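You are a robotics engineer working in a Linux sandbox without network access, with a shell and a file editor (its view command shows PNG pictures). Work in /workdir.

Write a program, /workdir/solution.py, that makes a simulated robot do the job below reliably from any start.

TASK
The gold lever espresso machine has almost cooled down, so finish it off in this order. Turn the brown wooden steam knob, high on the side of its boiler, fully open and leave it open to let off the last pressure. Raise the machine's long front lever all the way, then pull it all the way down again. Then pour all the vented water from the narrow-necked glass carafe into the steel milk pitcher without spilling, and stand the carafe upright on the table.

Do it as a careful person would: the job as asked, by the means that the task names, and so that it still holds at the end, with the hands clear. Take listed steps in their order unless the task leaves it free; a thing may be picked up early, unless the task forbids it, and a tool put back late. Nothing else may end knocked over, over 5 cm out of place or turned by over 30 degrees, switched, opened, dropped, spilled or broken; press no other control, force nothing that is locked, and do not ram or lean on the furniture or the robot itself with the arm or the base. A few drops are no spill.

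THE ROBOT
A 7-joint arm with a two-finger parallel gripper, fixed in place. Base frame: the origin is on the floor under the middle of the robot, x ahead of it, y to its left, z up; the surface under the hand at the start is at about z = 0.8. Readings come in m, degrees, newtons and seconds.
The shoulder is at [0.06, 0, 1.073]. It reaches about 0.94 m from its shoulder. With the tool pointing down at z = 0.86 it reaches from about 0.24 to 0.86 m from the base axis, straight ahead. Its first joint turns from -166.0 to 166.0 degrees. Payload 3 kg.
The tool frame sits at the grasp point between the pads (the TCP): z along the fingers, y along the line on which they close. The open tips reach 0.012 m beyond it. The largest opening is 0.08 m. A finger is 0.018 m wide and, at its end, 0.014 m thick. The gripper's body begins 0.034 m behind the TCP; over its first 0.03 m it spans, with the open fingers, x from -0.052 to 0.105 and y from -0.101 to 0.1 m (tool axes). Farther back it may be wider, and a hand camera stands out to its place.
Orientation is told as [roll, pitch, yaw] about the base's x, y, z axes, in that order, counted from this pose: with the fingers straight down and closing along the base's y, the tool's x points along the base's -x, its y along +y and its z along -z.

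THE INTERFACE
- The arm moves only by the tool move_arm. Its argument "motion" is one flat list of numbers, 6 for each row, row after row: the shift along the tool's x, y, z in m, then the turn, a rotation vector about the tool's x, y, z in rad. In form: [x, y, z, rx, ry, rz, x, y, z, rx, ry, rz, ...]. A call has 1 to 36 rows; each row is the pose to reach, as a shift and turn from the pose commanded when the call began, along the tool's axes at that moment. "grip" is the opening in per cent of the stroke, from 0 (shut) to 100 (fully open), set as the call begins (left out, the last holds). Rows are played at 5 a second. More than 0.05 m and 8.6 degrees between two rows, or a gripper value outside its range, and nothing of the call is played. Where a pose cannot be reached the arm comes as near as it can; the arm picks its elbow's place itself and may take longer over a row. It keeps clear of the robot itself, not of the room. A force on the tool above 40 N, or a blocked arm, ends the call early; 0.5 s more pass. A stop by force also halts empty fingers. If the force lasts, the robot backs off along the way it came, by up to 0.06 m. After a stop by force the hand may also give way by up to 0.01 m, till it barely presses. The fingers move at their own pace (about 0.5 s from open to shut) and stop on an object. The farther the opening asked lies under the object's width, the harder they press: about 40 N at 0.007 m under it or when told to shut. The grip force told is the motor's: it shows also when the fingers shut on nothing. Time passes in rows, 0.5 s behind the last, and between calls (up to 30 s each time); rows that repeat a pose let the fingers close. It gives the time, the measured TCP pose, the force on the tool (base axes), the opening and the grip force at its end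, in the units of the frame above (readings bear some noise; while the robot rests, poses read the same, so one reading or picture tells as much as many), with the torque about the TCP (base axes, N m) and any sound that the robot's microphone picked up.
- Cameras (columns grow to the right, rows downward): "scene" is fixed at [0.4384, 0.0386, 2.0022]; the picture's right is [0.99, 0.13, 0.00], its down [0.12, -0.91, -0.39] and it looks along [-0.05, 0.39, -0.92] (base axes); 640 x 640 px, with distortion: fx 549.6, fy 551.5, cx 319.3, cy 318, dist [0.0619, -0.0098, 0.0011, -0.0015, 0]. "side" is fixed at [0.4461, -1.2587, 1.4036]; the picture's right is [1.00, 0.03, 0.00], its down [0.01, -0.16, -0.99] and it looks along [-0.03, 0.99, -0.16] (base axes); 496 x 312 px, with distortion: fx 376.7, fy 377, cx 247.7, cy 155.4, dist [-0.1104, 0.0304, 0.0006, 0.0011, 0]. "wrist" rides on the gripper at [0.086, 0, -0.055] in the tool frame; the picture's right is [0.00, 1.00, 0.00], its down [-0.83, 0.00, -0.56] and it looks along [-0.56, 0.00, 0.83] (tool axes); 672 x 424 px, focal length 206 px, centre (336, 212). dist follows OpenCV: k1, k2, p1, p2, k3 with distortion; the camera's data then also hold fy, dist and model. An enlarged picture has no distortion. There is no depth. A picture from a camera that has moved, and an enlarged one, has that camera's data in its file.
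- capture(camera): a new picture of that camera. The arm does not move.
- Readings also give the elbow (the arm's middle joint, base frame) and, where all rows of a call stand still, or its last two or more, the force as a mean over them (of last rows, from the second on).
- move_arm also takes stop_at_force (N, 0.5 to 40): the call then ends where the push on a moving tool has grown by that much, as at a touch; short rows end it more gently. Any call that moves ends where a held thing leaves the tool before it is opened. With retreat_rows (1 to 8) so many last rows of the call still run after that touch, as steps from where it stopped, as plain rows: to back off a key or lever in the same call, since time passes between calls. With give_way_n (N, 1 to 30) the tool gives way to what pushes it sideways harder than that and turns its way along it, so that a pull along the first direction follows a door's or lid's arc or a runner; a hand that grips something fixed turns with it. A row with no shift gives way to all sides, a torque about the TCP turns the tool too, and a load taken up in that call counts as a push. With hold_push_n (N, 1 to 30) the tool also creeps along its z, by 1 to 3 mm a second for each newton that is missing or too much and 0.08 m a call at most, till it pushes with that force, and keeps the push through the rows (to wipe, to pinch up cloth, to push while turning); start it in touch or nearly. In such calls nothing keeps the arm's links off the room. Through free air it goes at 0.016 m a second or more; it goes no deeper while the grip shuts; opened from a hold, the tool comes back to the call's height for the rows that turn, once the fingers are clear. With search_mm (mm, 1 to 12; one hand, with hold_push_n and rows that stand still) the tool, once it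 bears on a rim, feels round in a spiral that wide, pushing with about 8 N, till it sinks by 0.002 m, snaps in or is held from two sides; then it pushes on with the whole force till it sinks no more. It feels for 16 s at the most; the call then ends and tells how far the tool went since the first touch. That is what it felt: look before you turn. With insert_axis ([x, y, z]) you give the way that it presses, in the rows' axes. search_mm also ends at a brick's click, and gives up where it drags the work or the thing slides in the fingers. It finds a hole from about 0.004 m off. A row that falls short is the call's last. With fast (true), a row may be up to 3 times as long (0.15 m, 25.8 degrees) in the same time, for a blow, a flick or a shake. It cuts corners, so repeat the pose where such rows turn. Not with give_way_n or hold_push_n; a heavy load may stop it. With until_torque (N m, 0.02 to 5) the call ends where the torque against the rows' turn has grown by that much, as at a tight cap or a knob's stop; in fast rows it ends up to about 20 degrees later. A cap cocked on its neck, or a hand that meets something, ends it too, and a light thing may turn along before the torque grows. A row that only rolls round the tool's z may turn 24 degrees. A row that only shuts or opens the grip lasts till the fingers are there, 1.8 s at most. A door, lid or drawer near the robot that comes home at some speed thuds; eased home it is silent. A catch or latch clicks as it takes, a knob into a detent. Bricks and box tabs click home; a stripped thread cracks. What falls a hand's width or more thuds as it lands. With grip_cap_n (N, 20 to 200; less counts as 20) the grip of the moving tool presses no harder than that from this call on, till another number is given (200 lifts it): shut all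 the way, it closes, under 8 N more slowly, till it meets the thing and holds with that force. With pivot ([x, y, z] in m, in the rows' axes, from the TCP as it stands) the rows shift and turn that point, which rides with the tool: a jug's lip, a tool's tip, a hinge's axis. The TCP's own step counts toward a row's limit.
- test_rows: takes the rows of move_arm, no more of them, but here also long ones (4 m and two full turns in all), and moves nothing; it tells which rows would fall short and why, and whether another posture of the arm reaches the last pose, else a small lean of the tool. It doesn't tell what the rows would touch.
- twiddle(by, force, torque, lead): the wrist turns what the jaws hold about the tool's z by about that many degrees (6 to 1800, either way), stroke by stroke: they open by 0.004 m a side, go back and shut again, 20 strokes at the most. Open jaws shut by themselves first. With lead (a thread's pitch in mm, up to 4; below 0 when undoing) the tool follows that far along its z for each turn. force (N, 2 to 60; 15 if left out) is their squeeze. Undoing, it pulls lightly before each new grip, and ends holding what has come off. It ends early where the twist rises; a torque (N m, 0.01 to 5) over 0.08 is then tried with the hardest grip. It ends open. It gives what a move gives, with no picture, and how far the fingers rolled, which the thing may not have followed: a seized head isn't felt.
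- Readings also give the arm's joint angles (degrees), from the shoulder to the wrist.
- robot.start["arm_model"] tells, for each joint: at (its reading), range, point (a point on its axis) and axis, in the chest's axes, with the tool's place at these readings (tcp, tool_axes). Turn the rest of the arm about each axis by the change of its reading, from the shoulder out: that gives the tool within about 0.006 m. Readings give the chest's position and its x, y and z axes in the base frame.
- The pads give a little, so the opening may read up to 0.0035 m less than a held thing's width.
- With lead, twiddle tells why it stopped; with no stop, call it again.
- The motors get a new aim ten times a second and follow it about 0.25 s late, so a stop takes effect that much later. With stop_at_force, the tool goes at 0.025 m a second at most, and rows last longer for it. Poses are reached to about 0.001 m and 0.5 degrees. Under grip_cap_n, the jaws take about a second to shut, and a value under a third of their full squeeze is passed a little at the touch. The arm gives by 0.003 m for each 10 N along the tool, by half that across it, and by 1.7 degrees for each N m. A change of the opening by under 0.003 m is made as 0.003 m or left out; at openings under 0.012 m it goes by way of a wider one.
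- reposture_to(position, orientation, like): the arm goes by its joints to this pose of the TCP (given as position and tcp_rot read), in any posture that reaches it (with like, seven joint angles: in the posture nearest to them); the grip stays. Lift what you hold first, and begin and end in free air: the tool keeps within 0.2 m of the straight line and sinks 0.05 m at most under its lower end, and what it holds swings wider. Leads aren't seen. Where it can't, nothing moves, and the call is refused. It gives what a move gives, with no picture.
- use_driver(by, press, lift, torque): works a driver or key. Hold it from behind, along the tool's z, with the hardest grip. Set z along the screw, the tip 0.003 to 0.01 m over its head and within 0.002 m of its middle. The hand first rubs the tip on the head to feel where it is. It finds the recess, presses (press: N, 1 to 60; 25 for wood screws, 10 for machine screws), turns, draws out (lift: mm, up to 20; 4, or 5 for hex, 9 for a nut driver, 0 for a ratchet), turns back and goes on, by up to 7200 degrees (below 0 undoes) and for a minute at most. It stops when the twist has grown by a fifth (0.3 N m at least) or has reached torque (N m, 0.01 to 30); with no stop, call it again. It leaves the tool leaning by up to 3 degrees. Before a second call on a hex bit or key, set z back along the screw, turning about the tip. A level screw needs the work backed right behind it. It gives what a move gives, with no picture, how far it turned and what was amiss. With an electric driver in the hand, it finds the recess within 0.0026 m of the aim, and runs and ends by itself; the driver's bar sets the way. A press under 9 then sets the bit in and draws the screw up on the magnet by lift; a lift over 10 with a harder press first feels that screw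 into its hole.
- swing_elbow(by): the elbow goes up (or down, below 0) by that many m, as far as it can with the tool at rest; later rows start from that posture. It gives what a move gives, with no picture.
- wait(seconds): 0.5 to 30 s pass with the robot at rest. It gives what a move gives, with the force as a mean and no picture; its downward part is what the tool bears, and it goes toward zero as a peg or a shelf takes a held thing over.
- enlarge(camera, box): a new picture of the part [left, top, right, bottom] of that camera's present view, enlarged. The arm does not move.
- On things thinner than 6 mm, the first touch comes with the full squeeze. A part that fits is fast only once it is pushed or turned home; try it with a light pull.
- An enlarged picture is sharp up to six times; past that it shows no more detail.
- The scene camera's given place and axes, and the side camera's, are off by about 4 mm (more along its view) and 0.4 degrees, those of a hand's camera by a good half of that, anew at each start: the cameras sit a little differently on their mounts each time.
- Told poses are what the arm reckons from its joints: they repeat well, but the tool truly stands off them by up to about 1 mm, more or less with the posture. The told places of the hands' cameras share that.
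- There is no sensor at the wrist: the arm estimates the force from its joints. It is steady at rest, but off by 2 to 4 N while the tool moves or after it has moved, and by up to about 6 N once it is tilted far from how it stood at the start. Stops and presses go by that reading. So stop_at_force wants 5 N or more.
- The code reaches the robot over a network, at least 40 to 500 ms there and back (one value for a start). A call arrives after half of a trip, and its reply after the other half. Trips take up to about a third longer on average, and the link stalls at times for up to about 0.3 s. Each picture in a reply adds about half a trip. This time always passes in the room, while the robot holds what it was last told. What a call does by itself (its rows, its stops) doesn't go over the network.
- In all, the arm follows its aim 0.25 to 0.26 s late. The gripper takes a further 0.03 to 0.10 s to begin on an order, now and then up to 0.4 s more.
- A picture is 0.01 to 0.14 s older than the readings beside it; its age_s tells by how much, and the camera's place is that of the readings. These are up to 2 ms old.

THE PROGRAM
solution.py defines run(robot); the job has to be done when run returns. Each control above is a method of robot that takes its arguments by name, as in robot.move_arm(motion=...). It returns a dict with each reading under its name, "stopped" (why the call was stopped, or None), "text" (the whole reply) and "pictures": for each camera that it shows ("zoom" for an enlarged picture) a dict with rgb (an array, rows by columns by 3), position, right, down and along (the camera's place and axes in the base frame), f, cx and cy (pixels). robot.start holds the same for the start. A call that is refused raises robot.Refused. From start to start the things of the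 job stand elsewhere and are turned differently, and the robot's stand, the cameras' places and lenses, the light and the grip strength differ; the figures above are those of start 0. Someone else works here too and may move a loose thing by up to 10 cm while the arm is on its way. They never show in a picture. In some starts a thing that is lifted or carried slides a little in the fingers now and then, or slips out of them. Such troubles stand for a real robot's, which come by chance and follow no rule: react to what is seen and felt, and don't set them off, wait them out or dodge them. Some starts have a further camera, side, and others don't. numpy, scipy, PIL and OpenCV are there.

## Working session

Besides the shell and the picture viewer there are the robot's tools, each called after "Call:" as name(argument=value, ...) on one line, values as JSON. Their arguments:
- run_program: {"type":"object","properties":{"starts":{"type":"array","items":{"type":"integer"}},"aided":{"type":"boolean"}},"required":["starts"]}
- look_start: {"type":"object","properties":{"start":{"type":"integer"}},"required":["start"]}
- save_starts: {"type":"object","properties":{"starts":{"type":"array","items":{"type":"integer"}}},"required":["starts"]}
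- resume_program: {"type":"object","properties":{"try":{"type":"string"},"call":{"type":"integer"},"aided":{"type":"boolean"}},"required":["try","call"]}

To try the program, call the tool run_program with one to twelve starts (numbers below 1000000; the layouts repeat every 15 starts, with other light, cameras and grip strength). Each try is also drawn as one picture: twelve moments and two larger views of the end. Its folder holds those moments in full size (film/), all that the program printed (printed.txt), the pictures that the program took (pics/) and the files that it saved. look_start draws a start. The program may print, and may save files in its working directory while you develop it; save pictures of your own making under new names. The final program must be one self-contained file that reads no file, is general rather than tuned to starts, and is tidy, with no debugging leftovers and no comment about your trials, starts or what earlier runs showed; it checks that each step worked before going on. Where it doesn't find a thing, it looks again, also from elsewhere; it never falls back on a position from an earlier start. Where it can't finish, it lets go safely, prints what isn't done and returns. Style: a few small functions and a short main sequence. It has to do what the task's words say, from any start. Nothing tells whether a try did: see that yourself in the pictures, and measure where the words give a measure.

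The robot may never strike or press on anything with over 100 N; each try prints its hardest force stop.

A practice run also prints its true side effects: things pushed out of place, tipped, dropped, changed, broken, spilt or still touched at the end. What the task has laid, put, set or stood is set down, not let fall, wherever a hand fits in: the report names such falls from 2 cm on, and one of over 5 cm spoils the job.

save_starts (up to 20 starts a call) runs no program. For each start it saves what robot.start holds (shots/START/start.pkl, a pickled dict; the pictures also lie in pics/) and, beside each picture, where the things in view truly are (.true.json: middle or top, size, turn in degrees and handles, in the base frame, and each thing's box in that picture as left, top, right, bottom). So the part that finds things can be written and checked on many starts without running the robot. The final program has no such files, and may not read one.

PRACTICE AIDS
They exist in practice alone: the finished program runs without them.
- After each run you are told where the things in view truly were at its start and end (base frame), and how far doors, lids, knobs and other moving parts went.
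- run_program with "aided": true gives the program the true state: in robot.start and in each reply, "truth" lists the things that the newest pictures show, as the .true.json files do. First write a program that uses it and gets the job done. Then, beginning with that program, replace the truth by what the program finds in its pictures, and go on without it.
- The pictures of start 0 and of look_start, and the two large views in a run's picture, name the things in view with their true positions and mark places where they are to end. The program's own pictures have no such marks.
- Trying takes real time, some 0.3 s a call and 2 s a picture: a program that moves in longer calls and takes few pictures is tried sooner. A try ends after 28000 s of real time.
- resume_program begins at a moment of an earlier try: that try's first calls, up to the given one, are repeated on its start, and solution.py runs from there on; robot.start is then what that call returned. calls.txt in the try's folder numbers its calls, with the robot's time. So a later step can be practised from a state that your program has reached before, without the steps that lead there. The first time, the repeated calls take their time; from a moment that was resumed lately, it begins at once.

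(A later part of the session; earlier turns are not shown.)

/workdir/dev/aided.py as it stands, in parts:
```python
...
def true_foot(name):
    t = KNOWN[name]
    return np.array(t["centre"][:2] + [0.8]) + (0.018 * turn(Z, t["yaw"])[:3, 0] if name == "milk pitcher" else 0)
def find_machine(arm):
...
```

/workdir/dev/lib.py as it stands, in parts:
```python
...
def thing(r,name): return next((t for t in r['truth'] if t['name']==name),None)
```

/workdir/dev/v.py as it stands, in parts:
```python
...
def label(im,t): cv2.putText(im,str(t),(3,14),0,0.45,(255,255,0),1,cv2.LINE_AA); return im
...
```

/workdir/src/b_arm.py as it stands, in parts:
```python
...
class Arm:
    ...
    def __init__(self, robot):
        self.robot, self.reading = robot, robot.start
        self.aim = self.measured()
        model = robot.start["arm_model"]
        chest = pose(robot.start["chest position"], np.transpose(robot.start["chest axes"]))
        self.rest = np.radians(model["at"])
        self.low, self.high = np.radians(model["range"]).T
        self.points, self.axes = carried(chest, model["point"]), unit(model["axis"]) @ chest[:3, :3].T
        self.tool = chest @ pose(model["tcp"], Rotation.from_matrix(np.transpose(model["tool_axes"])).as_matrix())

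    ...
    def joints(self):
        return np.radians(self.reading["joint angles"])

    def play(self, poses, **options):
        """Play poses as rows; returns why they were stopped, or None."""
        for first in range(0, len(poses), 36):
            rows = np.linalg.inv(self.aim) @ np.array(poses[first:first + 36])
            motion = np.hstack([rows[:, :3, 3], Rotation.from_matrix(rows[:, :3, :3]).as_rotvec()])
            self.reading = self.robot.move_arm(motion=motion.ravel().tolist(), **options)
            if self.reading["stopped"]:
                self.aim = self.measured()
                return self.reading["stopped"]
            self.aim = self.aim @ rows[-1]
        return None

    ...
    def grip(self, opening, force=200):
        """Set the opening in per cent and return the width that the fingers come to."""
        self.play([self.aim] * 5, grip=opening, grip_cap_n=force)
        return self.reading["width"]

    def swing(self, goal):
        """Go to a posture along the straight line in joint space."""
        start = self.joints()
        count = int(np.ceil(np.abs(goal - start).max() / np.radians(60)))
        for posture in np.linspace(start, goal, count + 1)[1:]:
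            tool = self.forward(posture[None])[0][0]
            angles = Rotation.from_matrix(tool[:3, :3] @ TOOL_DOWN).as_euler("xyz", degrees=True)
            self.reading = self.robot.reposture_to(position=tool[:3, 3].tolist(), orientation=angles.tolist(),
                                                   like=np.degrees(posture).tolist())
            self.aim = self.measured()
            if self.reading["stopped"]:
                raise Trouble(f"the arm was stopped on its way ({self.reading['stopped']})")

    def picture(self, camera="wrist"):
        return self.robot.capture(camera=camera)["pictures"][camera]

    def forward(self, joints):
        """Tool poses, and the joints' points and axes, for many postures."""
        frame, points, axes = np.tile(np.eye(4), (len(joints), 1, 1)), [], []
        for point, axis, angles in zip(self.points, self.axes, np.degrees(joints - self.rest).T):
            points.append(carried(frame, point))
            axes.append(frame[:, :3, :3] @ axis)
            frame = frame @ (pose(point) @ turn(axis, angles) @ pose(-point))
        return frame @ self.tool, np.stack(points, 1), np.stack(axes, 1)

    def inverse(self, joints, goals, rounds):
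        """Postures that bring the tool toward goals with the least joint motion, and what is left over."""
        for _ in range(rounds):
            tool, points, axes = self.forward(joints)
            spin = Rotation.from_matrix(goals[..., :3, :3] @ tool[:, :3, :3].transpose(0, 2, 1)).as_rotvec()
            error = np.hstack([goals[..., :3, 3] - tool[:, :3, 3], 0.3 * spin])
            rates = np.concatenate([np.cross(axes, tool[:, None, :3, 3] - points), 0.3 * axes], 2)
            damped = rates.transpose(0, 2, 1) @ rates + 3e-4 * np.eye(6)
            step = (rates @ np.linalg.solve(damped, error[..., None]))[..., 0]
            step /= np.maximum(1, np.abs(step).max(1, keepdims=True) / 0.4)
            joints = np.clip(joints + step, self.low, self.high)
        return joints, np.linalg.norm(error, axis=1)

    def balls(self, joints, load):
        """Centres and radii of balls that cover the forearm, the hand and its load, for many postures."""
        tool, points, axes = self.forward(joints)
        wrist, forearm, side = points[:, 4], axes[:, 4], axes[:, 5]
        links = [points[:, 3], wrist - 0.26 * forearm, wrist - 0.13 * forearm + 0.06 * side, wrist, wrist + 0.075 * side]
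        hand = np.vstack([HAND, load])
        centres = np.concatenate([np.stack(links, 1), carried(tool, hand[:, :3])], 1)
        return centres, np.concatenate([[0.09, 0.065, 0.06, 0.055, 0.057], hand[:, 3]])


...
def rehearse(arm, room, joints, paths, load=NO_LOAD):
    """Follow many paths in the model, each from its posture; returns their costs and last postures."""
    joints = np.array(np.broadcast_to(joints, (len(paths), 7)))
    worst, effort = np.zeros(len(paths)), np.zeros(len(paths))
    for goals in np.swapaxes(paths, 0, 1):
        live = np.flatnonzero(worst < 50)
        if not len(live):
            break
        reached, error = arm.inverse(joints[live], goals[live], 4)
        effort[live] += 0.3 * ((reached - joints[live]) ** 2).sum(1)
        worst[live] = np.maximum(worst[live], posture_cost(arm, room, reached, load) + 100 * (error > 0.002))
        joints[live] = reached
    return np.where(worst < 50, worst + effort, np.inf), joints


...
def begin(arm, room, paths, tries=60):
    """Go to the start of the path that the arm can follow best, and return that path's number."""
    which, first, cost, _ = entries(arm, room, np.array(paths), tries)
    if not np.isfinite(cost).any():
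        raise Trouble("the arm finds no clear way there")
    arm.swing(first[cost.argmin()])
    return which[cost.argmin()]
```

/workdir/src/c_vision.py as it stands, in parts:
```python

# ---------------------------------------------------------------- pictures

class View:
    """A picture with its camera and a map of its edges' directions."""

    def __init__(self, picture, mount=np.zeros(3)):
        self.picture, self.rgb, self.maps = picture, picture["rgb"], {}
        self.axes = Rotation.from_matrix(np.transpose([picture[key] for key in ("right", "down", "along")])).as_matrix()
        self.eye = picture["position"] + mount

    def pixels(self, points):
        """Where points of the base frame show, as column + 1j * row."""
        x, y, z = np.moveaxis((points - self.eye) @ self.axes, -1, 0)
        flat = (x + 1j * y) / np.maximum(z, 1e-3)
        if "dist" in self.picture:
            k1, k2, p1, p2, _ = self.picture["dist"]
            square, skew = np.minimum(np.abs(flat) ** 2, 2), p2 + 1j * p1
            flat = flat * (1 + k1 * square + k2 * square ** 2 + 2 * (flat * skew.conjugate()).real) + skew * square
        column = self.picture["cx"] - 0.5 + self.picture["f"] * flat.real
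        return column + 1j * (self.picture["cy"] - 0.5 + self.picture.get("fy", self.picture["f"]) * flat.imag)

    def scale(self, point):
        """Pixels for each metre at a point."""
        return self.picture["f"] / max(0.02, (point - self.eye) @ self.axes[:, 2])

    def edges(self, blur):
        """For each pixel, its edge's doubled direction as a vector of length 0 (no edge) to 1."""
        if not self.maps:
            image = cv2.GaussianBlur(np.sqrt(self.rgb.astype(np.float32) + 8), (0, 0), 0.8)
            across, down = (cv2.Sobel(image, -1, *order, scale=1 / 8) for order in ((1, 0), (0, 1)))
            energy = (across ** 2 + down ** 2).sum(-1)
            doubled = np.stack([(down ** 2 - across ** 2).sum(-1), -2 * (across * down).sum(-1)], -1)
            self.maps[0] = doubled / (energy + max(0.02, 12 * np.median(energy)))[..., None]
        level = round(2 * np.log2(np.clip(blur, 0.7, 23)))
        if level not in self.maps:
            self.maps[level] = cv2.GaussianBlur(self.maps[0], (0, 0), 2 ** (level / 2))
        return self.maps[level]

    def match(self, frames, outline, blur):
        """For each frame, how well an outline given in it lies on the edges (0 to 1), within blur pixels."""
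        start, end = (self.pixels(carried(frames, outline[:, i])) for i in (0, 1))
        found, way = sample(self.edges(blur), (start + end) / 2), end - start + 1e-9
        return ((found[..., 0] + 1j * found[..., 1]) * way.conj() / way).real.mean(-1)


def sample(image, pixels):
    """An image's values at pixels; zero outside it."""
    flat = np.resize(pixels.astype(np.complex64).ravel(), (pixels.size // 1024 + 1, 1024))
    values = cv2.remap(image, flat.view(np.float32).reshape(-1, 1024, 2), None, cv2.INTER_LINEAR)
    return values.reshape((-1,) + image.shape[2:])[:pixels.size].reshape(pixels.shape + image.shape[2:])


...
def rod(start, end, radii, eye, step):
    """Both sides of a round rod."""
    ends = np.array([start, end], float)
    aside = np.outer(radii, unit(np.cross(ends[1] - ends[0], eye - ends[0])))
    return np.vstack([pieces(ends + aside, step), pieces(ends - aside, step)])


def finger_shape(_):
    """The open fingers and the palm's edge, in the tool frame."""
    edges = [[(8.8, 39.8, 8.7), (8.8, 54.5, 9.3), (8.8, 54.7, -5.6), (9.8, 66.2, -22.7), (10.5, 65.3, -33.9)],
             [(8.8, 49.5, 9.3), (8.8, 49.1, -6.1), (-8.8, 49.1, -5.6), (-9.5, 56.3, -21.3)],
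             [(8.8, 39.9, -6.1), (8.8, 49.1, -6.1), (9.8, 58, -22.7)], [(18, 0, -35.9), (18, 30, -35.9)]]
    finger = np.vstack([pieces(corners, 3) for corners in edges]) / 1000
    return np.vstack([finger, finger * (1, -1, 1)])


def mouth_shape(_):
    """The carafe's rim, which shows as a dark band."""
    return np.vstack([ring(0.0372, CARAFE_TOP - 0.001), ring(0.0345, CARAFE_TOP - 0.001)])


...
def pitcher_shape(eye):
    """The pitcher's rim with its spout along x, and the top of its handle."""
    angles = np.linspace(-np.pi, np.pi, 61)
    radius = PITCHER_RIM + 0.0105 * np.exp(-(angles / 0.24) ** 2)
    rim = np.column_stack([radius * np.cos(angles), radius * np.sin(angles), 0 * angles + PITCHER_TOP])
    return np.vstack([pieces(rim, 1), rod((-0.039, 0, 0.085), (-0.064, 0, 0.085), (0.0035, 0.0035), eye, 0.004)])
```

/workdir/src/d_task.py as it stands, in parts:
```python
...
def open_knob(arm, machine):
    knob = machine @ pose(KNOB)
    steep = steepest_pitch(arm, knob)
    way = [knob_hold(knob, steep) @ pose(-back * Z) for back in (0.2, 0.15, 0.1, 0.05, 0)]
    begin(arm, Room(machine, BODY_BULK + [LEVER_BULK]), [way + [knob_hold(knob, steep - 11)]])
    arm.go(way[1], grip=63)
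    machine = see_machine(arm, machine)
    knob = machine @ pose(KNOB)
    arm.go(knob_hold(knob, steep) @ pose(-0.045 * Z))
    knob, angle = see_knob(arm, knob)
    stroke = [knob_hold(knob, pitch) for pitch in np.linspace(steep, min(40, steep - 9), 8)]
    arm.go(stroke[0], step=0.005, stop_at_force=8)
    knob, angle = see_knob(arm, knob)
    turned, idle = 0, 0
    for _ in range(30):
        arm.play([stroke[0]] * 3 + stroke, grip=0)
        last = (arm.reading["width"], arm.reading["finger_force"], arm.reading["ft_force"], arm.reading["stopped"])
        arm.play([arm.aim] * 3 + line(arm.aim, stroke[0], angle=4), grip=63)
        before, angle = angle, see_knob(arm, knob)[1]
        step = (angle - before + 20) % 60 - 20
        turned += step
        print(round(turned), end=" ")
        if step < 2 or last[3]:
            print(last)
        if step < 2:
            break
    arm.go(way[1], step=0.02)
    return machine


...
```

View /workdir/dev/a.png

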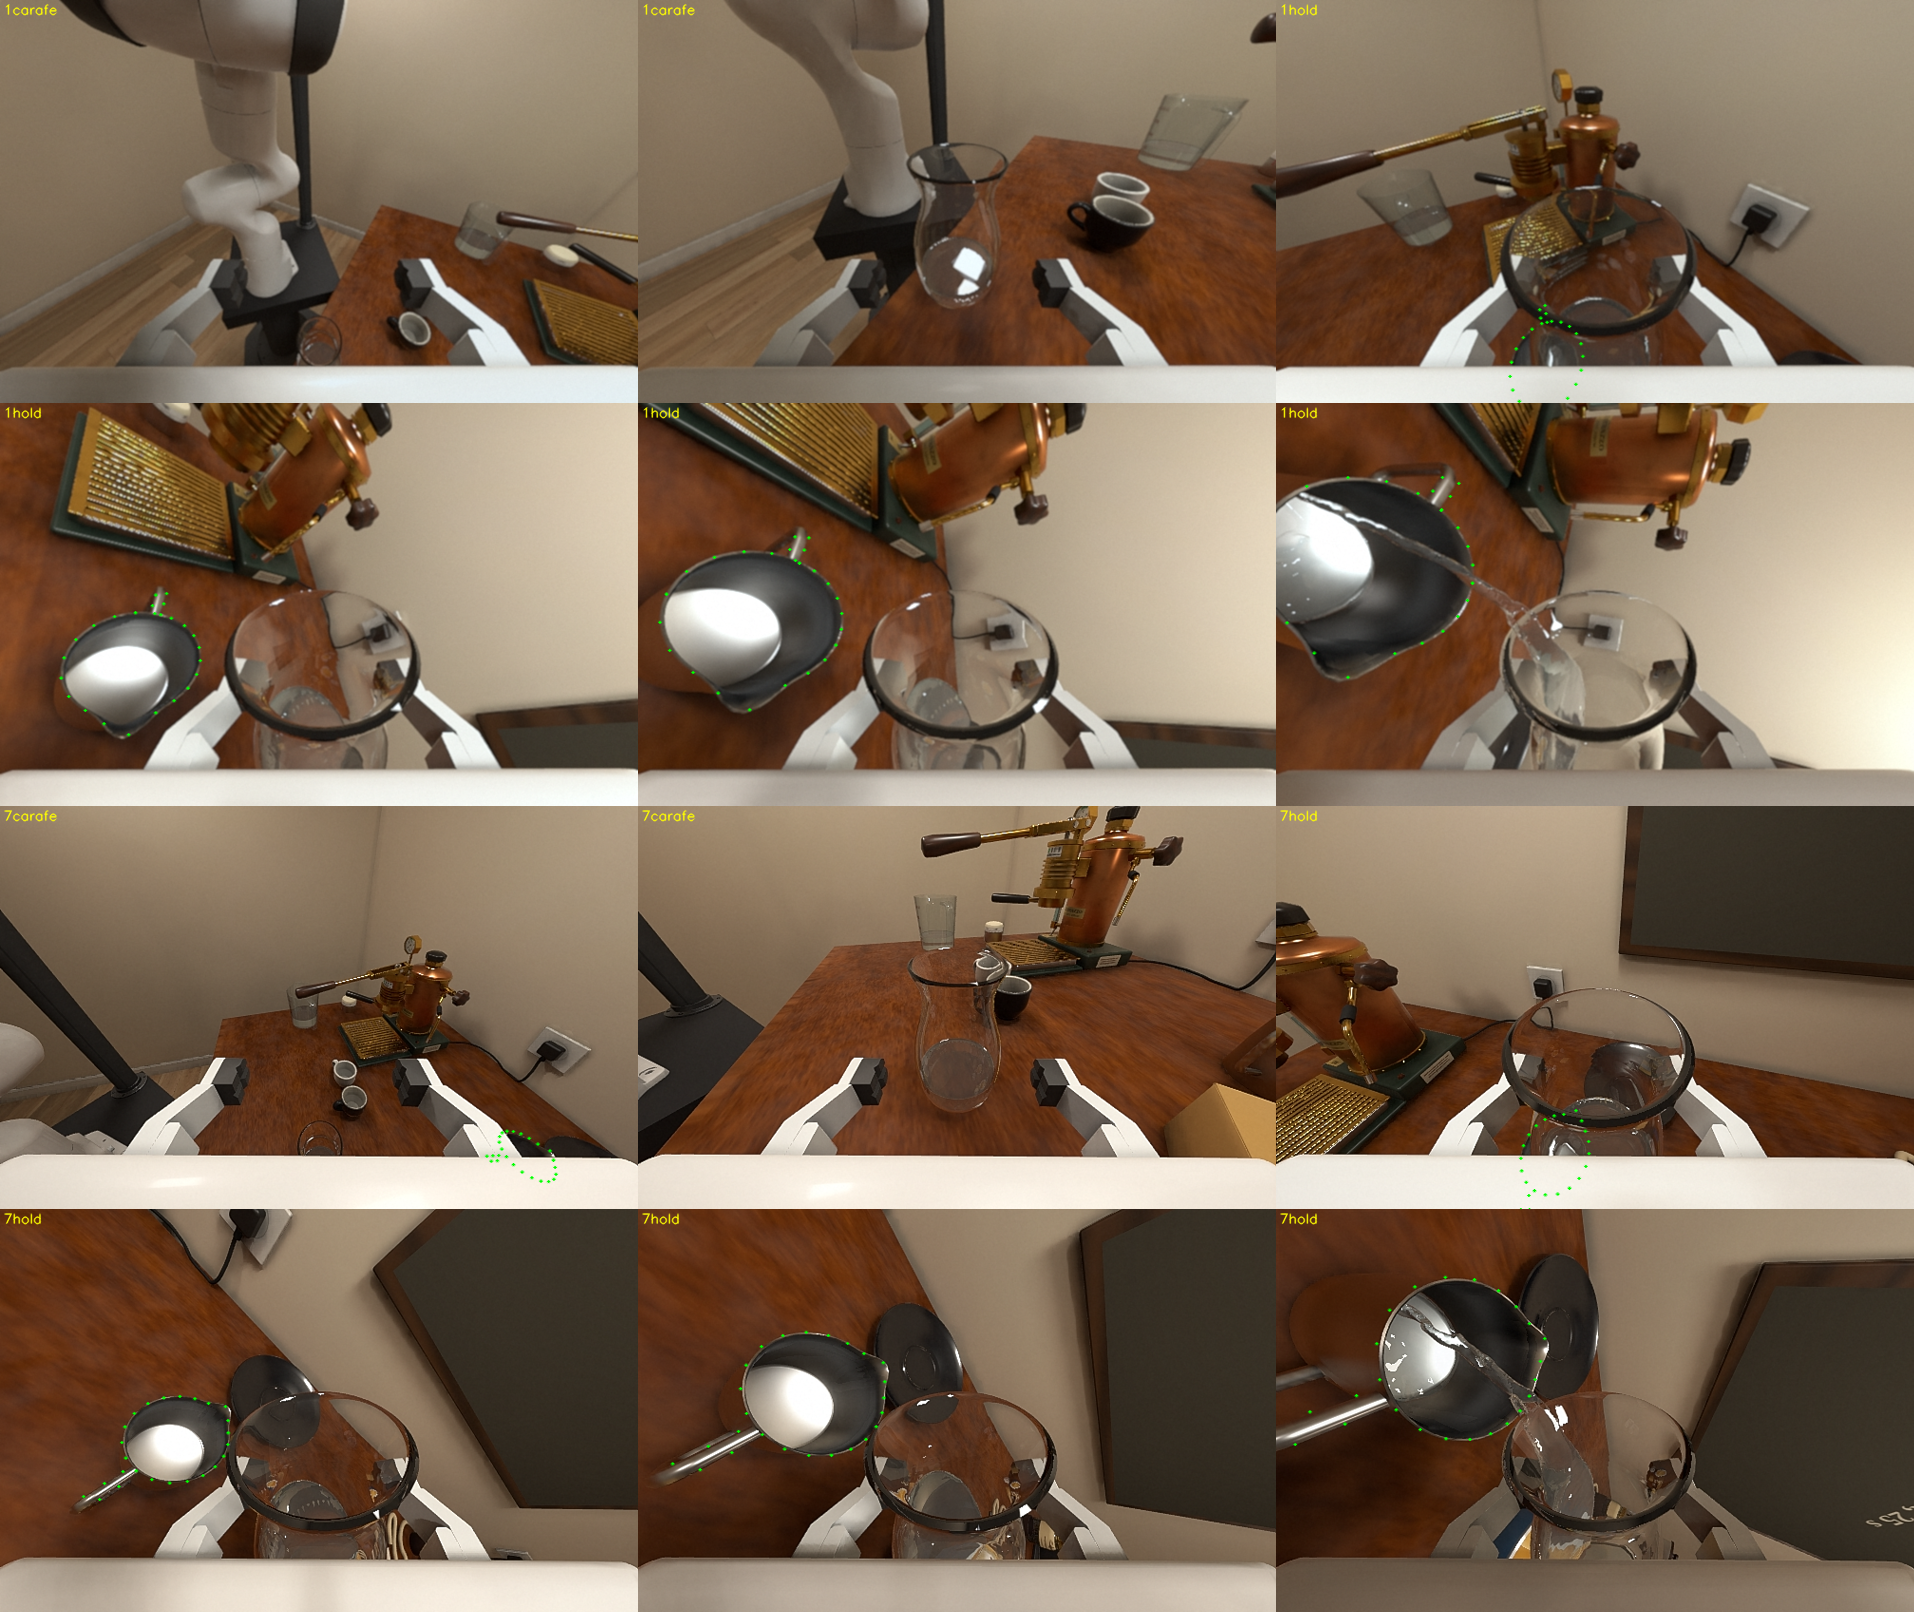

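```bash
cd /workdir && mkdir -p old && cp -r src old/src_v1 && cp dev/aided.py old/ && cat > src/a_head.py <<'E'
"""Vent the lever espresso machine, work its lever, and pour the carafe into the milk pitcher.

Poses are 4 x 4 matrices in the base frame; lengths are in m and angles in degrees, joint angles in rad.
"""
import warnings
from collections import namedtuple

import cv2
import numpy as np
from scipy import ndimage
from scipy.spatial.transform import Rotation

X, Y, Z = np.eye(3)
TABLE, REACH, CELL = 0.8, 1.15, 0.005
TOOL_DOWN = np.diag([-1.0, 1.0, -1.0])
CAMERA_PLACE, CAMERA_SIGHT = np.array([0.086, 0, -0.055]), np.array([-0.563, 0, 0.8265])

# The machine in its own frame: origin on the table under the boiler, lever along -x, knob along -y.
# Its bulk is given as capsules: two ends and a radius.
MACHINE_TOP = 0.32
KNOB, KNOB_TRAVEL, KNOB_LOBE = np.array([0, -0.121, 0.228]), 120, 60
LEVER_PIVOT = np.array([-0.091, 0, 0.278])
LEVER_DROOP, LEVER_TRAVEL, LEVER_HOLD = 8, 62, 0.297
LEVER_BULK = [((-0.09, 0, 0.278), (-0.40, 0, 0.236), 0.018)]
KNOB_BULK = [((0, -0.05, 0.228), (0, -0.115, 0.228), 0.024),         # valve and knob
             ((-0.01, -0.08, 0.21), (-0.067, -0.138, 0.191), 0.008),  # steam wand
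             ((-0.067, -0.138, 0.191), (-0.083, -0.148, 0.118), 0.006)]
BODY_BULK = [((0, 0, 0.03), (0, 0, 0.255), 0.064),                   # boiler
             ((-0.12, 0, 0.16), (-0.12, 0, 0.25), 0.045),            # group head
             ((-0.12, 0, 0.15), (-0.218, 0.117, 0.142), 0.014),      # portafilter
             ((-0.008, 0.097, 0.2), (-0.008, 0.097, 0.305), 0.035),  # gauge
             ((0.05, 0, -0.06), (-0.2, 0, -0.06), 0.14)]             # base and drip tray

# The vessels, each with its origin on the table under its axis. The carafe's bulk is given as balls.
CARAFE_RIM, CARAFE_BELLY, CARAFE_TOP, NECK = 0.0355, 0.042, 0.14, 0.106
CARAFE_BULK = np.array(
    [(0, 0, z, r) for z, r in ((0.04, CARAFE_BELLY), (0.06, 0.04), (0.085, 0.035), (0.11, 0.03))]
    + [(r * np.cos(a), r * np.sin(a), z, s) for a in np.arange(12) * np.pi / 6
       for r, z, s in ((0.033, 0.137, 0.004), (0.027, 0.011, 0.012))])
PITCHER_RIM, PITCHER_TOP, PITCHER_WITH_HANDLE = 0.0363, 0.095, 0.076
CLUTTER_TOP, CARRY_HEIGHT, LIP_GAP = 0.09, 0.15, 0.008

# The carafe's tilts on the way to a pour: from FIRST_LOOK on, the hand's camera shows the pitcher.
TILTS, FIRST_LOOK = np.array([0, 10, 20, 30, 40, 50, 58, 66, 74, 82, 90, 98, 107, 116, 125]), 5

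# The robot's own column and post as capsules, and the hand as balls (x, y, z, radius) in the tool frame.
ROBOT_BULK = [((0.06, 0, 0.7), (0.06, 0, 1.09), 0.11), ((-0.16, 0.18, 0.7), (-0.16, 0.18, 1.6), 0.04)]
HAND_BULK = np.array(
    [(0, y, -0.055, 0.024) for y in np.linspace(-0.08, 0.08, 7)]
    + [(0, y, -0.088, 0.03) for y in (-0.07, 0, 0.075)]
    + [(0, s * y, z, 0.013) for s in (-1, 1) for y, z in ((0.036, 0.003), (0.046, -0.02))]
    + [(-0.038, 0, -0.063, 0.021), (0.092, 0, -0.066, 0.022), (0, -0.06, -0.128, 0.036)]
    + [(0, 0, z, 0.048) for z in (-0.14, -0.19, -0.24)])
NO_LOAD = np.zeros((0, 4))


class Trouble(Exception):
    """A step did not work."""


def require(holds, trouble):
    if not holds:
        raise Trouble(trouble)


# ---------------------------------------------------------------- geometry

def unit(v):
    return np.asarray(v, float) / np.linalg.norm(v, axis=-1, keepdims=True)


def pose(place=(0, 0, 0), axes=np.eye(3)):
    place, axes = np.asarray(place, float), np.asarray(axes, float)
    out = np.zeros(np.broadcast_shapes(place.shape[:-1], axes.shape[:-2]) + (4, 4))
    out[..., :3, :3], out[..., :3, 3], out[..., 3, 3] = axes, place, 1
    return out


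def turn(axis, degrees):
    vectors = np.multiply.outer(np.radians(degrees), unit(axis))
    return pose(axes=Rotation.from_rotvec(vectors.reshape(-1, 3)).as_matrix().reshape(vectors.shape + (3,)))


def facing(z, x):
    """The orientation with this z axis and its x axis as near as can be to x."""
    y = unit(np.cross(z, x))
    return pose(axes=np.column_stack([np.cross(y, unit(z)), y, unit(z)]))


def carried(frames, points):
    """Points given in a frame (or in each of many frames), in the base frame."""
    points = np.asarray(points, float)
    if points.ndim == 1:
        return frames[..., :3, :3] @ points + frames[..., :3, 3]
    return points @ np.swapaxes(frames[..., :3, :3], -1, -2) + frames[..., None, :3, 3]


def within(frame, points):
    """Points given in the base frame, in another frame."""
    return carried(np.linalg.inv(frame), points)


def distance(first, second):
    return np.linalg.norm(first[:3, 3] - second[:3, 3])


def bearing(vectors):
    return np.degrees(np.arctan2(vectors[..., 1], vectors[..., 0]))


def line(start, end, step=0.04, angle=7.0):
    """Poses from just after start to end, at most step and angle apart."""
    spin = Rotation.from_matrix(end[:3, :3] @ start[:3, :3].T)
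    count = max(1, int(np.ceil(max(distance(start, end) / step, np.degrees(spin.magnitude()) / angle))))
    parts = np.arange(1, count + 1)[:, None] / count
    axes = Rotation.from_rotvec(parts * spin.as_rotvec()).as_matrix() @ start[:3, :3]
    return list(pose(start[:3, 3] + parts * (end - start)[:3, 3], axes))


def table_grid(around, reach, step):
    steps = np.arange(-reach, reach, step)
    x, y = np.meshgrid(around[0] + steps, around[1] + steps)
    return np.stack([x, y, np.full_like(x, TABLE)], -1)


def capsule_gap(points, start, end, radius):
    start, span = np.asarray(start), np.subtract(end, start)
    along = np.clip((points - start) @ span / (span @ span), 0, 1)
    return np.linalg.norm(points - start - along[..., None] * span, axis=-1) - radius


def column_gap(aside, above):
    """Distance from an upright column, for points that far outside its outline and over its top."""
    return np.hypot(np.maximum(aside, 0), np.maximum(above, 0)) + np.minimum(np.maximum(aside, above), 0)


E
cat > src/b_vision.py <<'E'
# ---------------------------------------------------------------- pictures

class View:
    """A picture with its camera and a map of its edges' directions."""

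    def __init__(self, camera, picture, offset):
        self.camera, self.picture, self.rgb, self.maps = camera, picture, picture["rgb"], {}
        self.axes = Rotation.from_matrix(np.transpose([picture[key] for key in ("right", "down", "along")])).as_matrix()
        self.eye = picture["position"] + offset

    def pixels(self, points):
        """Where points of the base frame show, as column + 1j * row."""
        x, y, z = np.moveaxis((points - self.eye) @ self.axes, -1, 0)
        flat = (x + 1j * y) / np.maximum(z, 1e-3)
        if "dist" in self.picture:
            k1, k2, p1, p2, _ = self.picture["dist"]
            square, skew = np.minimum(np.abs(flat) ** 2, 2), p2 + 1j * p1
            flat = flat * (1 + k1 * square + k2 * square ** 2 + 2 * (flat * skew.conjugate()).real) + skew * square
        column = self.picture["cx"] - 0.5 + self.picture["f"] * flat.real
        return column + 1j * (self.picture["cy"] - 0.5 + self.picture.get("fy", self.picture["f"]) * flat.imag)

    def shows(self, points):
        pixels, (rows, columns) = self.pixels(points), self.rgb.shape[:2]
        return (pixels.real > 0) & (pixels.real < columns - 1) & (pixels.imag > 0) & (pixels.imag < rows - 1)

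    def scale(self, point):
        """Pixels for each metre at a point."""
        return self.picture["f"] / max(0.02, (point - self.eye) @ self.axes[:, 2])

    def edges(self, blur):
        """For each pixel, its edge's doubled direction as a vector of length 0 (no edge) to 1."""
        if not self.maps:
            image = cv2.GaussianBlur(np.sqrt(self.rgb.astype(np.float32) + 8), (0, 0), 0.8)
            across, down = (cv2.Sobel(image, -1, *order, scale=1 / 8) for order in ((1, 0), (0, 1)))
            energy = (across ** 2 + down ** 2).sum(-1)
            doubled = np.stack([(down ** 2 - across ** 2).sum(-1), -2 * (across * down).sum(-1)], -1)
            self.maps["sharp"] = doubled / (energy + max(0.02, 12 * np.median(energy)))[..., None]
        level = round(2 * np.log2(np.clip(blur, 0.7, 23)))
        if level not in self.maps:
            self.maps[level] = cv2.GaussianBlur(self.maps["sharp"], (0, 0), 2 ** (level / 2))
        return self.maps[level]

    def match(self, frames, outline, blur):
        """For each frame, how well an outline given in it lies on the edges (0 to 1), within blur pixels."""
        start, end = (self.pixels(carried(frames, outline[:, i])) for i in (0, 1))
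        found, way = sample(self.edges(blur), (start + end) / 2), end - start + 1e-9
        return ((found[..., 0] + 1j * found[..., 1]) * way.conj() / way).real.mean(-1)


def sample(image, pixels):
    """An image's values at pixels; zero outside it."""
    flat = np.resize(pixels.astype(np.complex64).ravel(), (pixels.size // 1024 + 1, 1024))
    values = cv2.remap(image, flat.view(np.float32).reshape(-1, 1024, 2), None, cv2.INTER_LINEAR)
    return values.reshape((-1,) + image.shape[2:])[:pixels.size].reshape(pixels.shape + image.shape[2:])


def fit(view, shape, guess, spread, blur):
    """The frame near guess in which a shape lies best on the view's edges, and how well it does.

    spread tells how far the guess may be off, along and about its own axes; blur is the first tolerance in m.
    """
    def frames(moves):
        moves = moves * spread
        return guess @ pose(moves[:, :3], Rotation.from_rotvec(moves[:, 3:], degrees=True).as_matrix())

    outline = shape(within(guess, view.eye))
    blur = blur * view.scale(carried(guess, outline.mean((0, 1))))
    random, best, cover = np.random.default_rng(0), np.zeros(6), np.diag(np.sign(spread))
    for step in range(14):
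        moves = np.vstack([best, random.multivariate_normal(best, cover, 160 if step else 640)])
        scores = view.match(frames(moves), outline, blur * 0.75 ** step)
        order = np.argsort(-scores * (1 - 0.002 * (moves ** 2).sum(1)))[:20]
        best = moves[order[0]]
        cover = 0.15 * cover + 0.85 * (moves[order] - best).T @ (moves[order] - best) / len(order)
    return frames(best[None])[0], scores[order[0]]


# ---------------------------------------------------------------- shapes
# A shape gives, for a camera's place in its frame, its outline as short pieces (pairs of points).

def pieces(corners, step=1.0):
    corners = np.asarray(corners, float)
    points = np.vstack([np.linspace(a, b, int(np.ceil(np.linalg.norm(b - a) / step)) + 1)[:-1]
                        for a, b in zip(corners, corners[1:])] + [corners[-1]])
    return np.stack([points[:-1], points[1:]], 1)


def ring(radius, height, count=40):
    """A level ring; radius is one number, or count + 1 of them from -180 to 180 degrees."""
    angles = np.linspace(-np.pi, np.pi, count + 1)
    return pieces(np.column_stack([radius * np.cos(angles), radius * np.sin(angles), np.full(count + 1, height)]))


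def rod(start, end, radii, eye, step):
    """Both sides of a round rod."""
    ends = np.array([start, end], float)
    aside = np.outer(radii, unit(np.cross(ends[1] - ends[0], eye - ends[0])))
    return np.vstack([pieces(ends + aside, step), pieces(ends - aside, step)])


def finger_shape(_):
    """The open fingers and the palm's edge, in the tool frame."""
    edges = [[(8.8, 39.8, 8.7), (8.8, 54.5, 9.3), (8.8, 54.7, -5.6), (9.8, 66.2, -22.7), (10.5, 65.3, -33.9)],
             [(8.8, 49.5, 9.3), (8.8, 49.1, -6.1), (-8.8, 49.1, -5.6), (-9.5, 56.3, -21.3)],
             [(8.8, 39.9, -6.1), (8.8, 49.1, -6.1), (9.8, 58, -22.7)], [(18, 0, -35.9), (18, 30, -35.9)]]
    finger = np.vstack([pieces(corners, 3) for corners in edges]) / 1000
    return np.vstack([finger, finger * (1, -1, 1)])


def lever_shape(eye):
    """The lever's rod and wooden handle, along -x from its pivot."""
    return np.vstack([rod((-0.11, 0, 0), (-0.214, 0, 0), (0.0055, 0.0055), eye, 0.01),
                      rod((-0.216, 0, 0), (-0.312, 0, 0), (0.0098, 0.0145), eye, 0.006)])


def machine_shape(eye):
    """The lowered lever, the drip tray's grate, the base, the boiler with its dome, and the valve."""
    lever = pose(LEVER_PIVOT) @ turn(Y, -LEVER_DROOP)
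    grate = [(-0.068, -0.09, 0.033), (-0.242, -0.09, 0.029), (-0.242, 0.09, 0.029), (-0.068, 0.09, 0.033)]
    foot = [(-0.06, -0.098, 0.008), (-0.248, -0.098, 0.008), (-0.248, 0.098, 0.008), (-0.06, 0.098, 0.008)]
    return np.vstack([carried(lever, lever_shape(within(lever, eye)))[::2],
                      pieces(grate + grate[:1], 0.015), pieces(foot, 0.025), ring(0.058, 0.245, 24),
                      pieces([(0.06, -0.1, 0.04), (-0.05, -0.1, 0.04)], 0.02), ring(0.019, 0.308, 8),
                      rod((0, 0, 0.06), (0, 0, 0.23), (0.055, 0.055), eye, 0.025),
                      rod((0, -0.06, 0.228), (0, -0.1, 0.228), (0.007, 0.007), eye, 0.01)])


def knob_shape(eye):
    """The six-lobed knob on its y axis: the inner edge of the flanks that show, and the outer edge of the rest."""
    edge = carried(turn(X, 90), ring(0.0197 + 0.0018 * np.cos(np.linspace(0, 12 * np.pi, 97)), 0, 96))
    shows = (np.cross(Y, edge[:, 1] - edge[:, 0]) * (eye - edge[:, 0])).sum(1) > 0
    return edge + np.where(shows, 0.008, -0.0057)[:, None, None] * Y


def carafe_shape(_):
    """The carafe's rim, which shows as a dark band."""
    return np.vstack([ring(0.0372, CARAFE_TOP - 0.001), ring(0.0345, CARAFE_TOP - 0.001)])


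def pitcher_shape(eye):
    """The pitcher's rim with its spout along x, and the top of its handle."""
    spout = 0.0105 * np.exp(-(np.linspace(-180, 180, 61) / 13.7) ** 2)
    return np.vstack([ring(PITCHER_RIM + spout, PITCHER_TOP, 60),
                      rod((-0.039, 0, 0.085), (-0.064, 0, 0.085), (0.0035, 0.0035), eye, 0.004)])


# A thing on the table: the point to aim at, the width to enlarge, the steps of the search, and the least match.
Thing = namedtuple("Thing", "name shape middle size step yaw_step least")
MACHINE = Thing("espresso machine", machine_shape, (-0.17, 0, 0.15), 0.6, 0.02, 6, 0.34)
CARAFE = Thing("carafe", carafe_shape, CARAFE_TOP * Z, 0.16, 0.005, 360, 0.5)
PITCHER = Thing("milk pitcher", pitcher_shape, PITCHER_TOP * Z, 0.18, 0.006, 30, 0.55)


E
cat > src/c_arm.py <<'E'
# ---------------------------------------------------------------- the arm

class Arm:
    """The robot's controls in terms of poses, its cameras, and a model of its joints."""

    def __init__(self, robot):
        self.robot, self.reading, self.mount = robot, robot.start, np.zeros(3)
        self.aim = self.measured()
        model = robot.start["arm_model"]
        chest = pose(robot.start["chest position"], np.transpose(robot.start["chest axes"]))
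        self.rest = np.radians(model["at"])
        self.low, self.high = np.radians(model["range"]).T
        self.points, self.axes = carried(chest, model["point"]), unit(model["axis"]) @ chest[:3, :3].T
        self.tool = chest @ pose(model["tcp"], Rotation.from_matrix(np.transpose(model["tool_axes"])).as_matrix())

    def measured(self):
        axes = Rotation.from_euler("xyz", self.reading["tcp_rot"], degrees=True).as_matrix()
        return pose(self.reading["position"], axes @ TOOL_DOWN)

    def joints(self):
        return np.radians(self.reading["joint angles"])

    def play(self, poses, **options):
        """Play poses as rows; returns why they were stopped, or None."""
        for first in range(0, len(poses), 36):
            rows = np.linalg.inv(self.aim) @ np.array(poses[first:first + 36])
            motion = np.hstack([rows[:, :3, 3], Rotation.from_matrix(rows[:, :3, :3]).as_rotvec()])
            self.reading = self.robot.move_arm(motion=motion.ravel().tolist(), **options)
            if self.reading["stopped"]:
                self.aim = self.measured()
                return self.reading["stopped"]
            self.aim = self.aim @ rows[-1]
        return None

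    def go(self, *waypoints, step=0.04, angle=7.0, **options):
        """Move along straight lines, and make sure that the tool arrives."""
        poses = [self.aim]
        for waypoint in waypoints:
            poses += line(poses[-1], waypoint, step, angle)
        stopped = self.play(poses[1:], **options)
        require(not stopped, f"the arm was stopped ({stopped})")
        require(distance(self.aim, self.measured()) < 0.012, "the arm fell short")

    def feel(self, poses):
        """Step through poses that lie close together until something pushes back; tells whether it did."""
        way, pushes = unit((poses[-1] - poses[0])[:3, 3]), []
        for goal in poses:
            stopped = self.play(line(self.aim, goal) + [goal] * 2)
            pushes.append(-way @ self.reading["ft_force"])
            if stopped or pushes[-1] - min(pushes) > 6:
                return True
        return False

    def grip(self, opening):
        """Set the opening in per cent and return the width that the fingers come to."""
        self.play([self.aim] * 5, grip=opening)
        return self.reading["width"]

    def swing(self, goal):
        """Go to a posture along the straight line in joint space."""
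        start = self.joints()
        count = int(np.ceil(np.abs(goal - start).max() / np.radians(60)))
        for posture in np.linspace(start, goal, count + 1)[1:]:
            tool = self.forward(posture[None])[0][0]
            with warnings.catch_warnings(action="ignore"):  # angles in gimbal lock are still right
                angles = Rotation.from_matrix(tool[:3, :3] @ TOOL_DOWN).as_euler("xyz", degrees=True)
            self.reading = self.robot.reposture_to(position=tool[:3, 3].tolist(), orientation=angles.tolist(),
                                                   like=np.degrees(posture).tolist())
            self.aim = self.measured()
            require(not self.reading["stopped"], f"the arm was stopped ({self.reading['stopped']})")

    def view(self, camera, picture):
        return View(camera, picture, self.measured()[:3, :3] @ self.mount * (camera == "wrist"))

    def look(self, camera="wrist"):
        return self.view(camera, self.robot.capture(camera=camera)["pictures"][camera])

    def zoom(self, view, point, size):
        """An enlarged view of a field that wide around a point."""
        limits, pixel = np.array(view.rgb.shape[1::-1]), view.pixels(point)
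        half = min(size * view.scale(point), limits.min()) / 2
        middle = np.clip([pixel.real, pixel.imag], half, limits - half)
        box = np.concatenate([middle - half, middle + half]).round().astype(int).tolist()
        return self.view(view.camera, self.robot.enlarge(camera=view.camera, box=box)["pictures"]["zoom"])

    def calibrate(self):
        """Find how far the hand's camera sits off its told place, from where it shows the open fingers."""
        self.grip(100)
        self.mount = np.zeros(3)
        fingers, score = fit(self.look(), finger_shape, self.measured(), [0.003] * 3 + [0] * 3, 0.002)
        require(score > 0.35, "the hand's camera does not show the fingers")
        self.mount = -within(self.measured(), fingers[:3, 3])

    def forward(self, joints):
        """Tool poses, and the joints' points and axes, for many postures."""
        frame, points, axes = np.tile(np.eye(4), (len(joints), 1, 1)), [], []
        for point, axis, angles in zip(self.points, self.axes, np.degrees(joints - self.rest).T):
            points.append(carried(frame, point))
            axes.append(frame[:, :3, :3] @ axis)
            frame = frame @ (pose(point) @ turn(axis, angles) @ pose(-point))
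        return frame @ self.tool, np.stack(points, 1), np.stack(axes, 1)

    def inverse(self, joints, goals, rounds):
        """Postures that bring the tool toward goals with the least joint motion, and what is left over."""
        for _ in range(rounds):
            tool, points, axes = self.forward(joints)
            spin = Rotation.from_matrix(goals[..., :3, :3] @ tool[:, :3, :3].transpose(0, 2, 1)).as_rotvec()
            error = np.hstack([goals[..., :3, 3] - tool[:, :3, 3], 0.3 * spin])
            rates = np.concatenate([np.cross(axes, tool[:, None, :3, 3] - points), 0.3 * axes], 2)
            damped = rates.transpose(0, 2, 1) @ rates + 3e-4 * np.eye(6)
            step = (rates @ np.linalg.solve(damped, error[..., None]))[..., 0]
            step /= np.maximum(1, np.abs(step).max(1, keepdims=True) / 0.4)
            joints = np.clip(joints + step, self.low, self.high)
        return joints, np.linalg.norm(error, axis=1)

    def balls(self, joints, load=NO_LOAD):
        """Centres and radii of balls that cover the forearm, the hand and its load, for many postures."""
        tool, points, axes = self.forward(joints)
        elbow, wrist, forearm, side = points[:, 3], points[:, 4], axes[:, 4], axes[:, 5]
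        links = [elbow, wrist - 0.26 * forearm, wrist - 0.13 * forearm + 0.06 * side, wrist, wrist + 0.075 * side]
        hand = np.vstack([HAND_BULK, load])
        centres = np.concatenate([np.stack(links, 1), carried(tool, hand[:, :3])], 1)
        return centres, np.concatenate([[0.09, 0.065, 0.06, 0.055, 0.057], hand[:, 3]])


# ---------------------------------------------------------------- planning

class Room:
    """What the arm has to keep clear of. Until the machine is found, that is everything below its top."""

    def __init__(self, machine=None, bulk=()):
        self.floor = TABLE + (MACHINE_TOP if machine is None else 0)
        self.capsules = ROBOT_BULK + [(carried(machine, a), carried(machine, b), r) for a, b, r in bulk]
        self.pitcher = self.clutter = None

    def cost(self, centres, radii):
        """For each posture, how much its balls crowd things; from 50 on it is ruled out."""
        height = centres[..., 2] - self.floor
        gap = (np.min([capsule_gap(centres, *capsule) for capsule in self.capsules], 0) - radii).min(-1)
        cost = shortfall(gap, 0.04) + 100 * (gap < 0.003) + 100 * shortfall((height - radii).min(-1), 0.025)
        if self.pitcher is not None:
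            aside = np.linalg.norm(centres[..., :2] - self.pitcher[:2, 3], axis=-1) - PITCHER_WITH_HANDLE
            cost += 100 * shortfall((column_gap(aside, height - PITCHER_TOP) - radii).min(-1), 0.005)
        if self.clutter is not None:
            cells = np.clip(np.round((centres[..., :2] + REACH) / CELL).astype(int), 0, len(self.clutter) - 1)
            aside = self.clutter[cells[..., 1], cells[..., 0]]
            cost += shortfall((column_gap(aside, height - CLUTTER_TOP) - radii).min(-1), 0.02)
        return cost


def shortfall(value, wanted):
    return np.maximum(0, 1 - value / wanted) ** 2


def rehearse(arm, room, joints, paths, load=NO_LOAD):
    """Follow many paths in the model, each from its posture; returns their costs and last postures."""
    joints = np.array(np.broadcast_to(joints, (len(paths), 7)))
    worst, effort = np.zeros(len(paths)), np.zeros(len(paths))
    for goals in np.swapaxes(paths, 0, 1):
        live = np.flatnonzero(worst < 50)
        if not len(live):
            break
        reached, error = arm.inverse(joints[live], goals[live], 4)
        margin = np.minimum(reached - arm.low, arm.high - reached).min(1)
        cost = room.cost(*arm.balls(reached, load)) + 5 * shortfall(margin, np.radians(15)) + 100 * (error > 0.002)
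        worst[live] = np.maximum(worst[live], cost)
        effort[live] += 0.3 * ((reached - joints[live]) ** 2).sum(1)
        joints[live] = reached
    return np.where(worst < 50, worst + effort, np.inf), joints


def entries(arm, room, paths, tries):
    """Clear ways to get to the paths and follow them, best first: path number, first posture, cost, last posture."""
    which = np.repeat(np.arange(len(paths)), tries)
    seeds = np.random.default_rng(0).uniform(arm.low, arm.high, (len(which), 7))
    seeds[::3] = arm.joints() + 0.4 * (seeds[::3] - arm.joints())
    seeds[::tries] = arm.joints()
    first, error = arm.inverse(seeds, paths[which, 0], 30)
    cost, last = rehearse(arm, room, first, paths[which])
    way = first - arm.joints()
    crowding = [room.cost(*arm.balls(arm.joints() + part * way)) for part in np.linspace(0.1, 1, 12)]
    cost += np.max(crowding, 0) + 0.1 * np.linalg.norm(way, axis=1) + 100 * (error > 0.001)
    order = np.argsort(cost)[:np.sum(cost < 50)]
    require(len(order), "the arm finds no clear way")
    return which[order], first[order], cost[order], last[order]


def begin(arm, room, paths):
    """Go to the start of the path that the arm can follow best, in the posture that suits it."""
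    arm.swing(entries(arm, room, np.array(paths), 60)[1][0])


def rise(arm):
    """Take the hand straight up until it is above everything on the table."""
    centres, radii = arm.balls(arm.joints()[None])
    lowest = (centres[0, :, 2] - radii)[-len(HAND_BULK):].min()
    if lowest < TABLE + MACHINE_TOP:
        arm.play(line(arm.aim, pose((TABLE + MACHINE_TOP + 0.03 - lowest) * Z) @ arm.aim))


# ---------------------------------------------------------------- finding things

def candidates(view, thing, around, reach):
    """The likeliest frames of a thing that stands within reach of a place, best first."""
    places = table_grid(around, reach, thing.step).reshape(-1, 3)
    places = places[view.shows(places + thing.middle[2] * Z) & (np.linalg.norm((places - around)[:, :2], axis=1) < reach)]
    if not len(places):
        return
    outline, yaws = thing.shape(np.array([-0.3, 0, 1.2]))[::2], np.arange(0, 360, thing.yaw_step)
    blur = 0.35 * thing.step * view.scale(np.median(places, 0) + thing.middle[2] * Z)
    scores = np.array([view.match(pose(places), carried(turn(Z, yaw), outline), blur) for yaw in yaws])
    for _ in range(5):
        yaw, place = np.unravel_index(scores.argmax(), scores.shape)
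        yield pose(places[place]) @ turn(Z, yaws[yaw])
        scores[:, np.linalg.norm(places - places[place], axis=1) < 4 * thing.step] = -1


def spot(arm, view, thing, around=np.zeros(3), reach=REACH):
    """The thing's frame, if the view shows it within reach of a place and an enlarged picture bears that out."""
    spread = [0.6 * thing.step] * 2 + [0.001, 0, 0, thing.yaw_step % 360 / 2]
    for guess in candidates(view, thing, around, reach):
        close = arm.zoom(view, carried(guess, thing.middle), thing.size)
        frame, score = fit(close, thing.shape, guess, spread, 0.35 * thing.step)
        if score > thing.least:
            return frame
    return None


def look_down(arm, room, target):
    """Bring the hand's camera high over a target, or as near to that as is easy, and look at it."""
    rise(arm)
    outward = unit(target * (1, 1, 0))
    eye = np.clip(target @ outward, 0.42, 0.6) * outward + (TABLE + 0.54) * Z
    to_tool = facing(CAMERA_SIGHT, X).T @ pose(-CAMERA_PLACE)
    begin(arm, room, [[pose(eye) @ facing(target - eye, carried(turn(Z, roll), -outward)) @ to_tool]
                      for roll in (0, -40, 40)])
    return arm.look()


def outlooks(arm, room):
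    """Views of the table: the fixed camera's, then both cameras' with the hand at one place after another."""
    yield arm.look("scene")
    for swivel in (0, 40, -40, 80, -80):
        yield look_down(arm, room, carried(turn(Z, swivel), (0.65, 0, TABLE)))
        yield arm.look("scene")


def find(arm, room, thing):
    """A thing's frame, borne out by a look from above it, and the view from there."""
    for view in outlooks(arm, room):
        rough = spot(arm, view, thing)
        if rough is not None:
            above = look_down(arm, room, carried(rough, thing.middle))
            frame = spot(arm, above, thing, rough[:3, 3], 0.13)
            if frame is not None:
                return frame, above
    raise Trouble(f"the {thing.name} is nowhere to be seen")


def bare_table(view, cells, near):
    """Which cells show in the colour that the table has near a place."""
    colours = np.log(sample(cv2.GaussianBlur(view.rgb, (0, 0), 0.8), view.pixels(cells)) + 10.0)
    around = view.shows(cells) & (np.linalg.norm((cells - near)[..., :2], axis=-1) < 0.2)
    off = colours - np.median(colours[around], 0)
    brighter = off.mean(-1)
    return view.shows(cells) & (np.linalg.norm(off - brighter[..., None], axis=-1) < 0.2) & (np.abs(brighter) < 0.7)


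def clutter_map(views, carafe):
    """For each cell of the table, how far it is to the nearest thing but the carafe that may be in the hand's way."""
    cells = table_grid((0, 0), REACH, CELL) + 0.045 * Z
    bare = np.any([bare_table(view, cells, near) for view, near in views], 0)
    bare |= np.linalg.norm(cells[..., :2] - carafe[:2, 3], axis=-1) < CARAFE_BELLY + 0.008
    parts, _ = ndimage.label(ndimage.binary_opening(bare, iterations=2))
    table = parts == np.bincount(parts[parts > 0]).argmax()
    hull = cv2.convexHull(np.argwhere(table)[:, ::-1].astype(np.int32))
    inside = ndimage.binary_erosion(cv2.fillConvexPoly(np.zeros(bare.shape, np.uint8), hull, 1), iterations=2)
    return CELL * ndimage.distance_transform_edt(~ndimage.binary_opening(inside & ~bare))


E
git -C /workdir status 2>/dev/null | head -1; rm src/b_arm.py src/c_vision.py; ls src
```

```text
a_head.py
b_vision.py
c_arm.py
d_task.py
```

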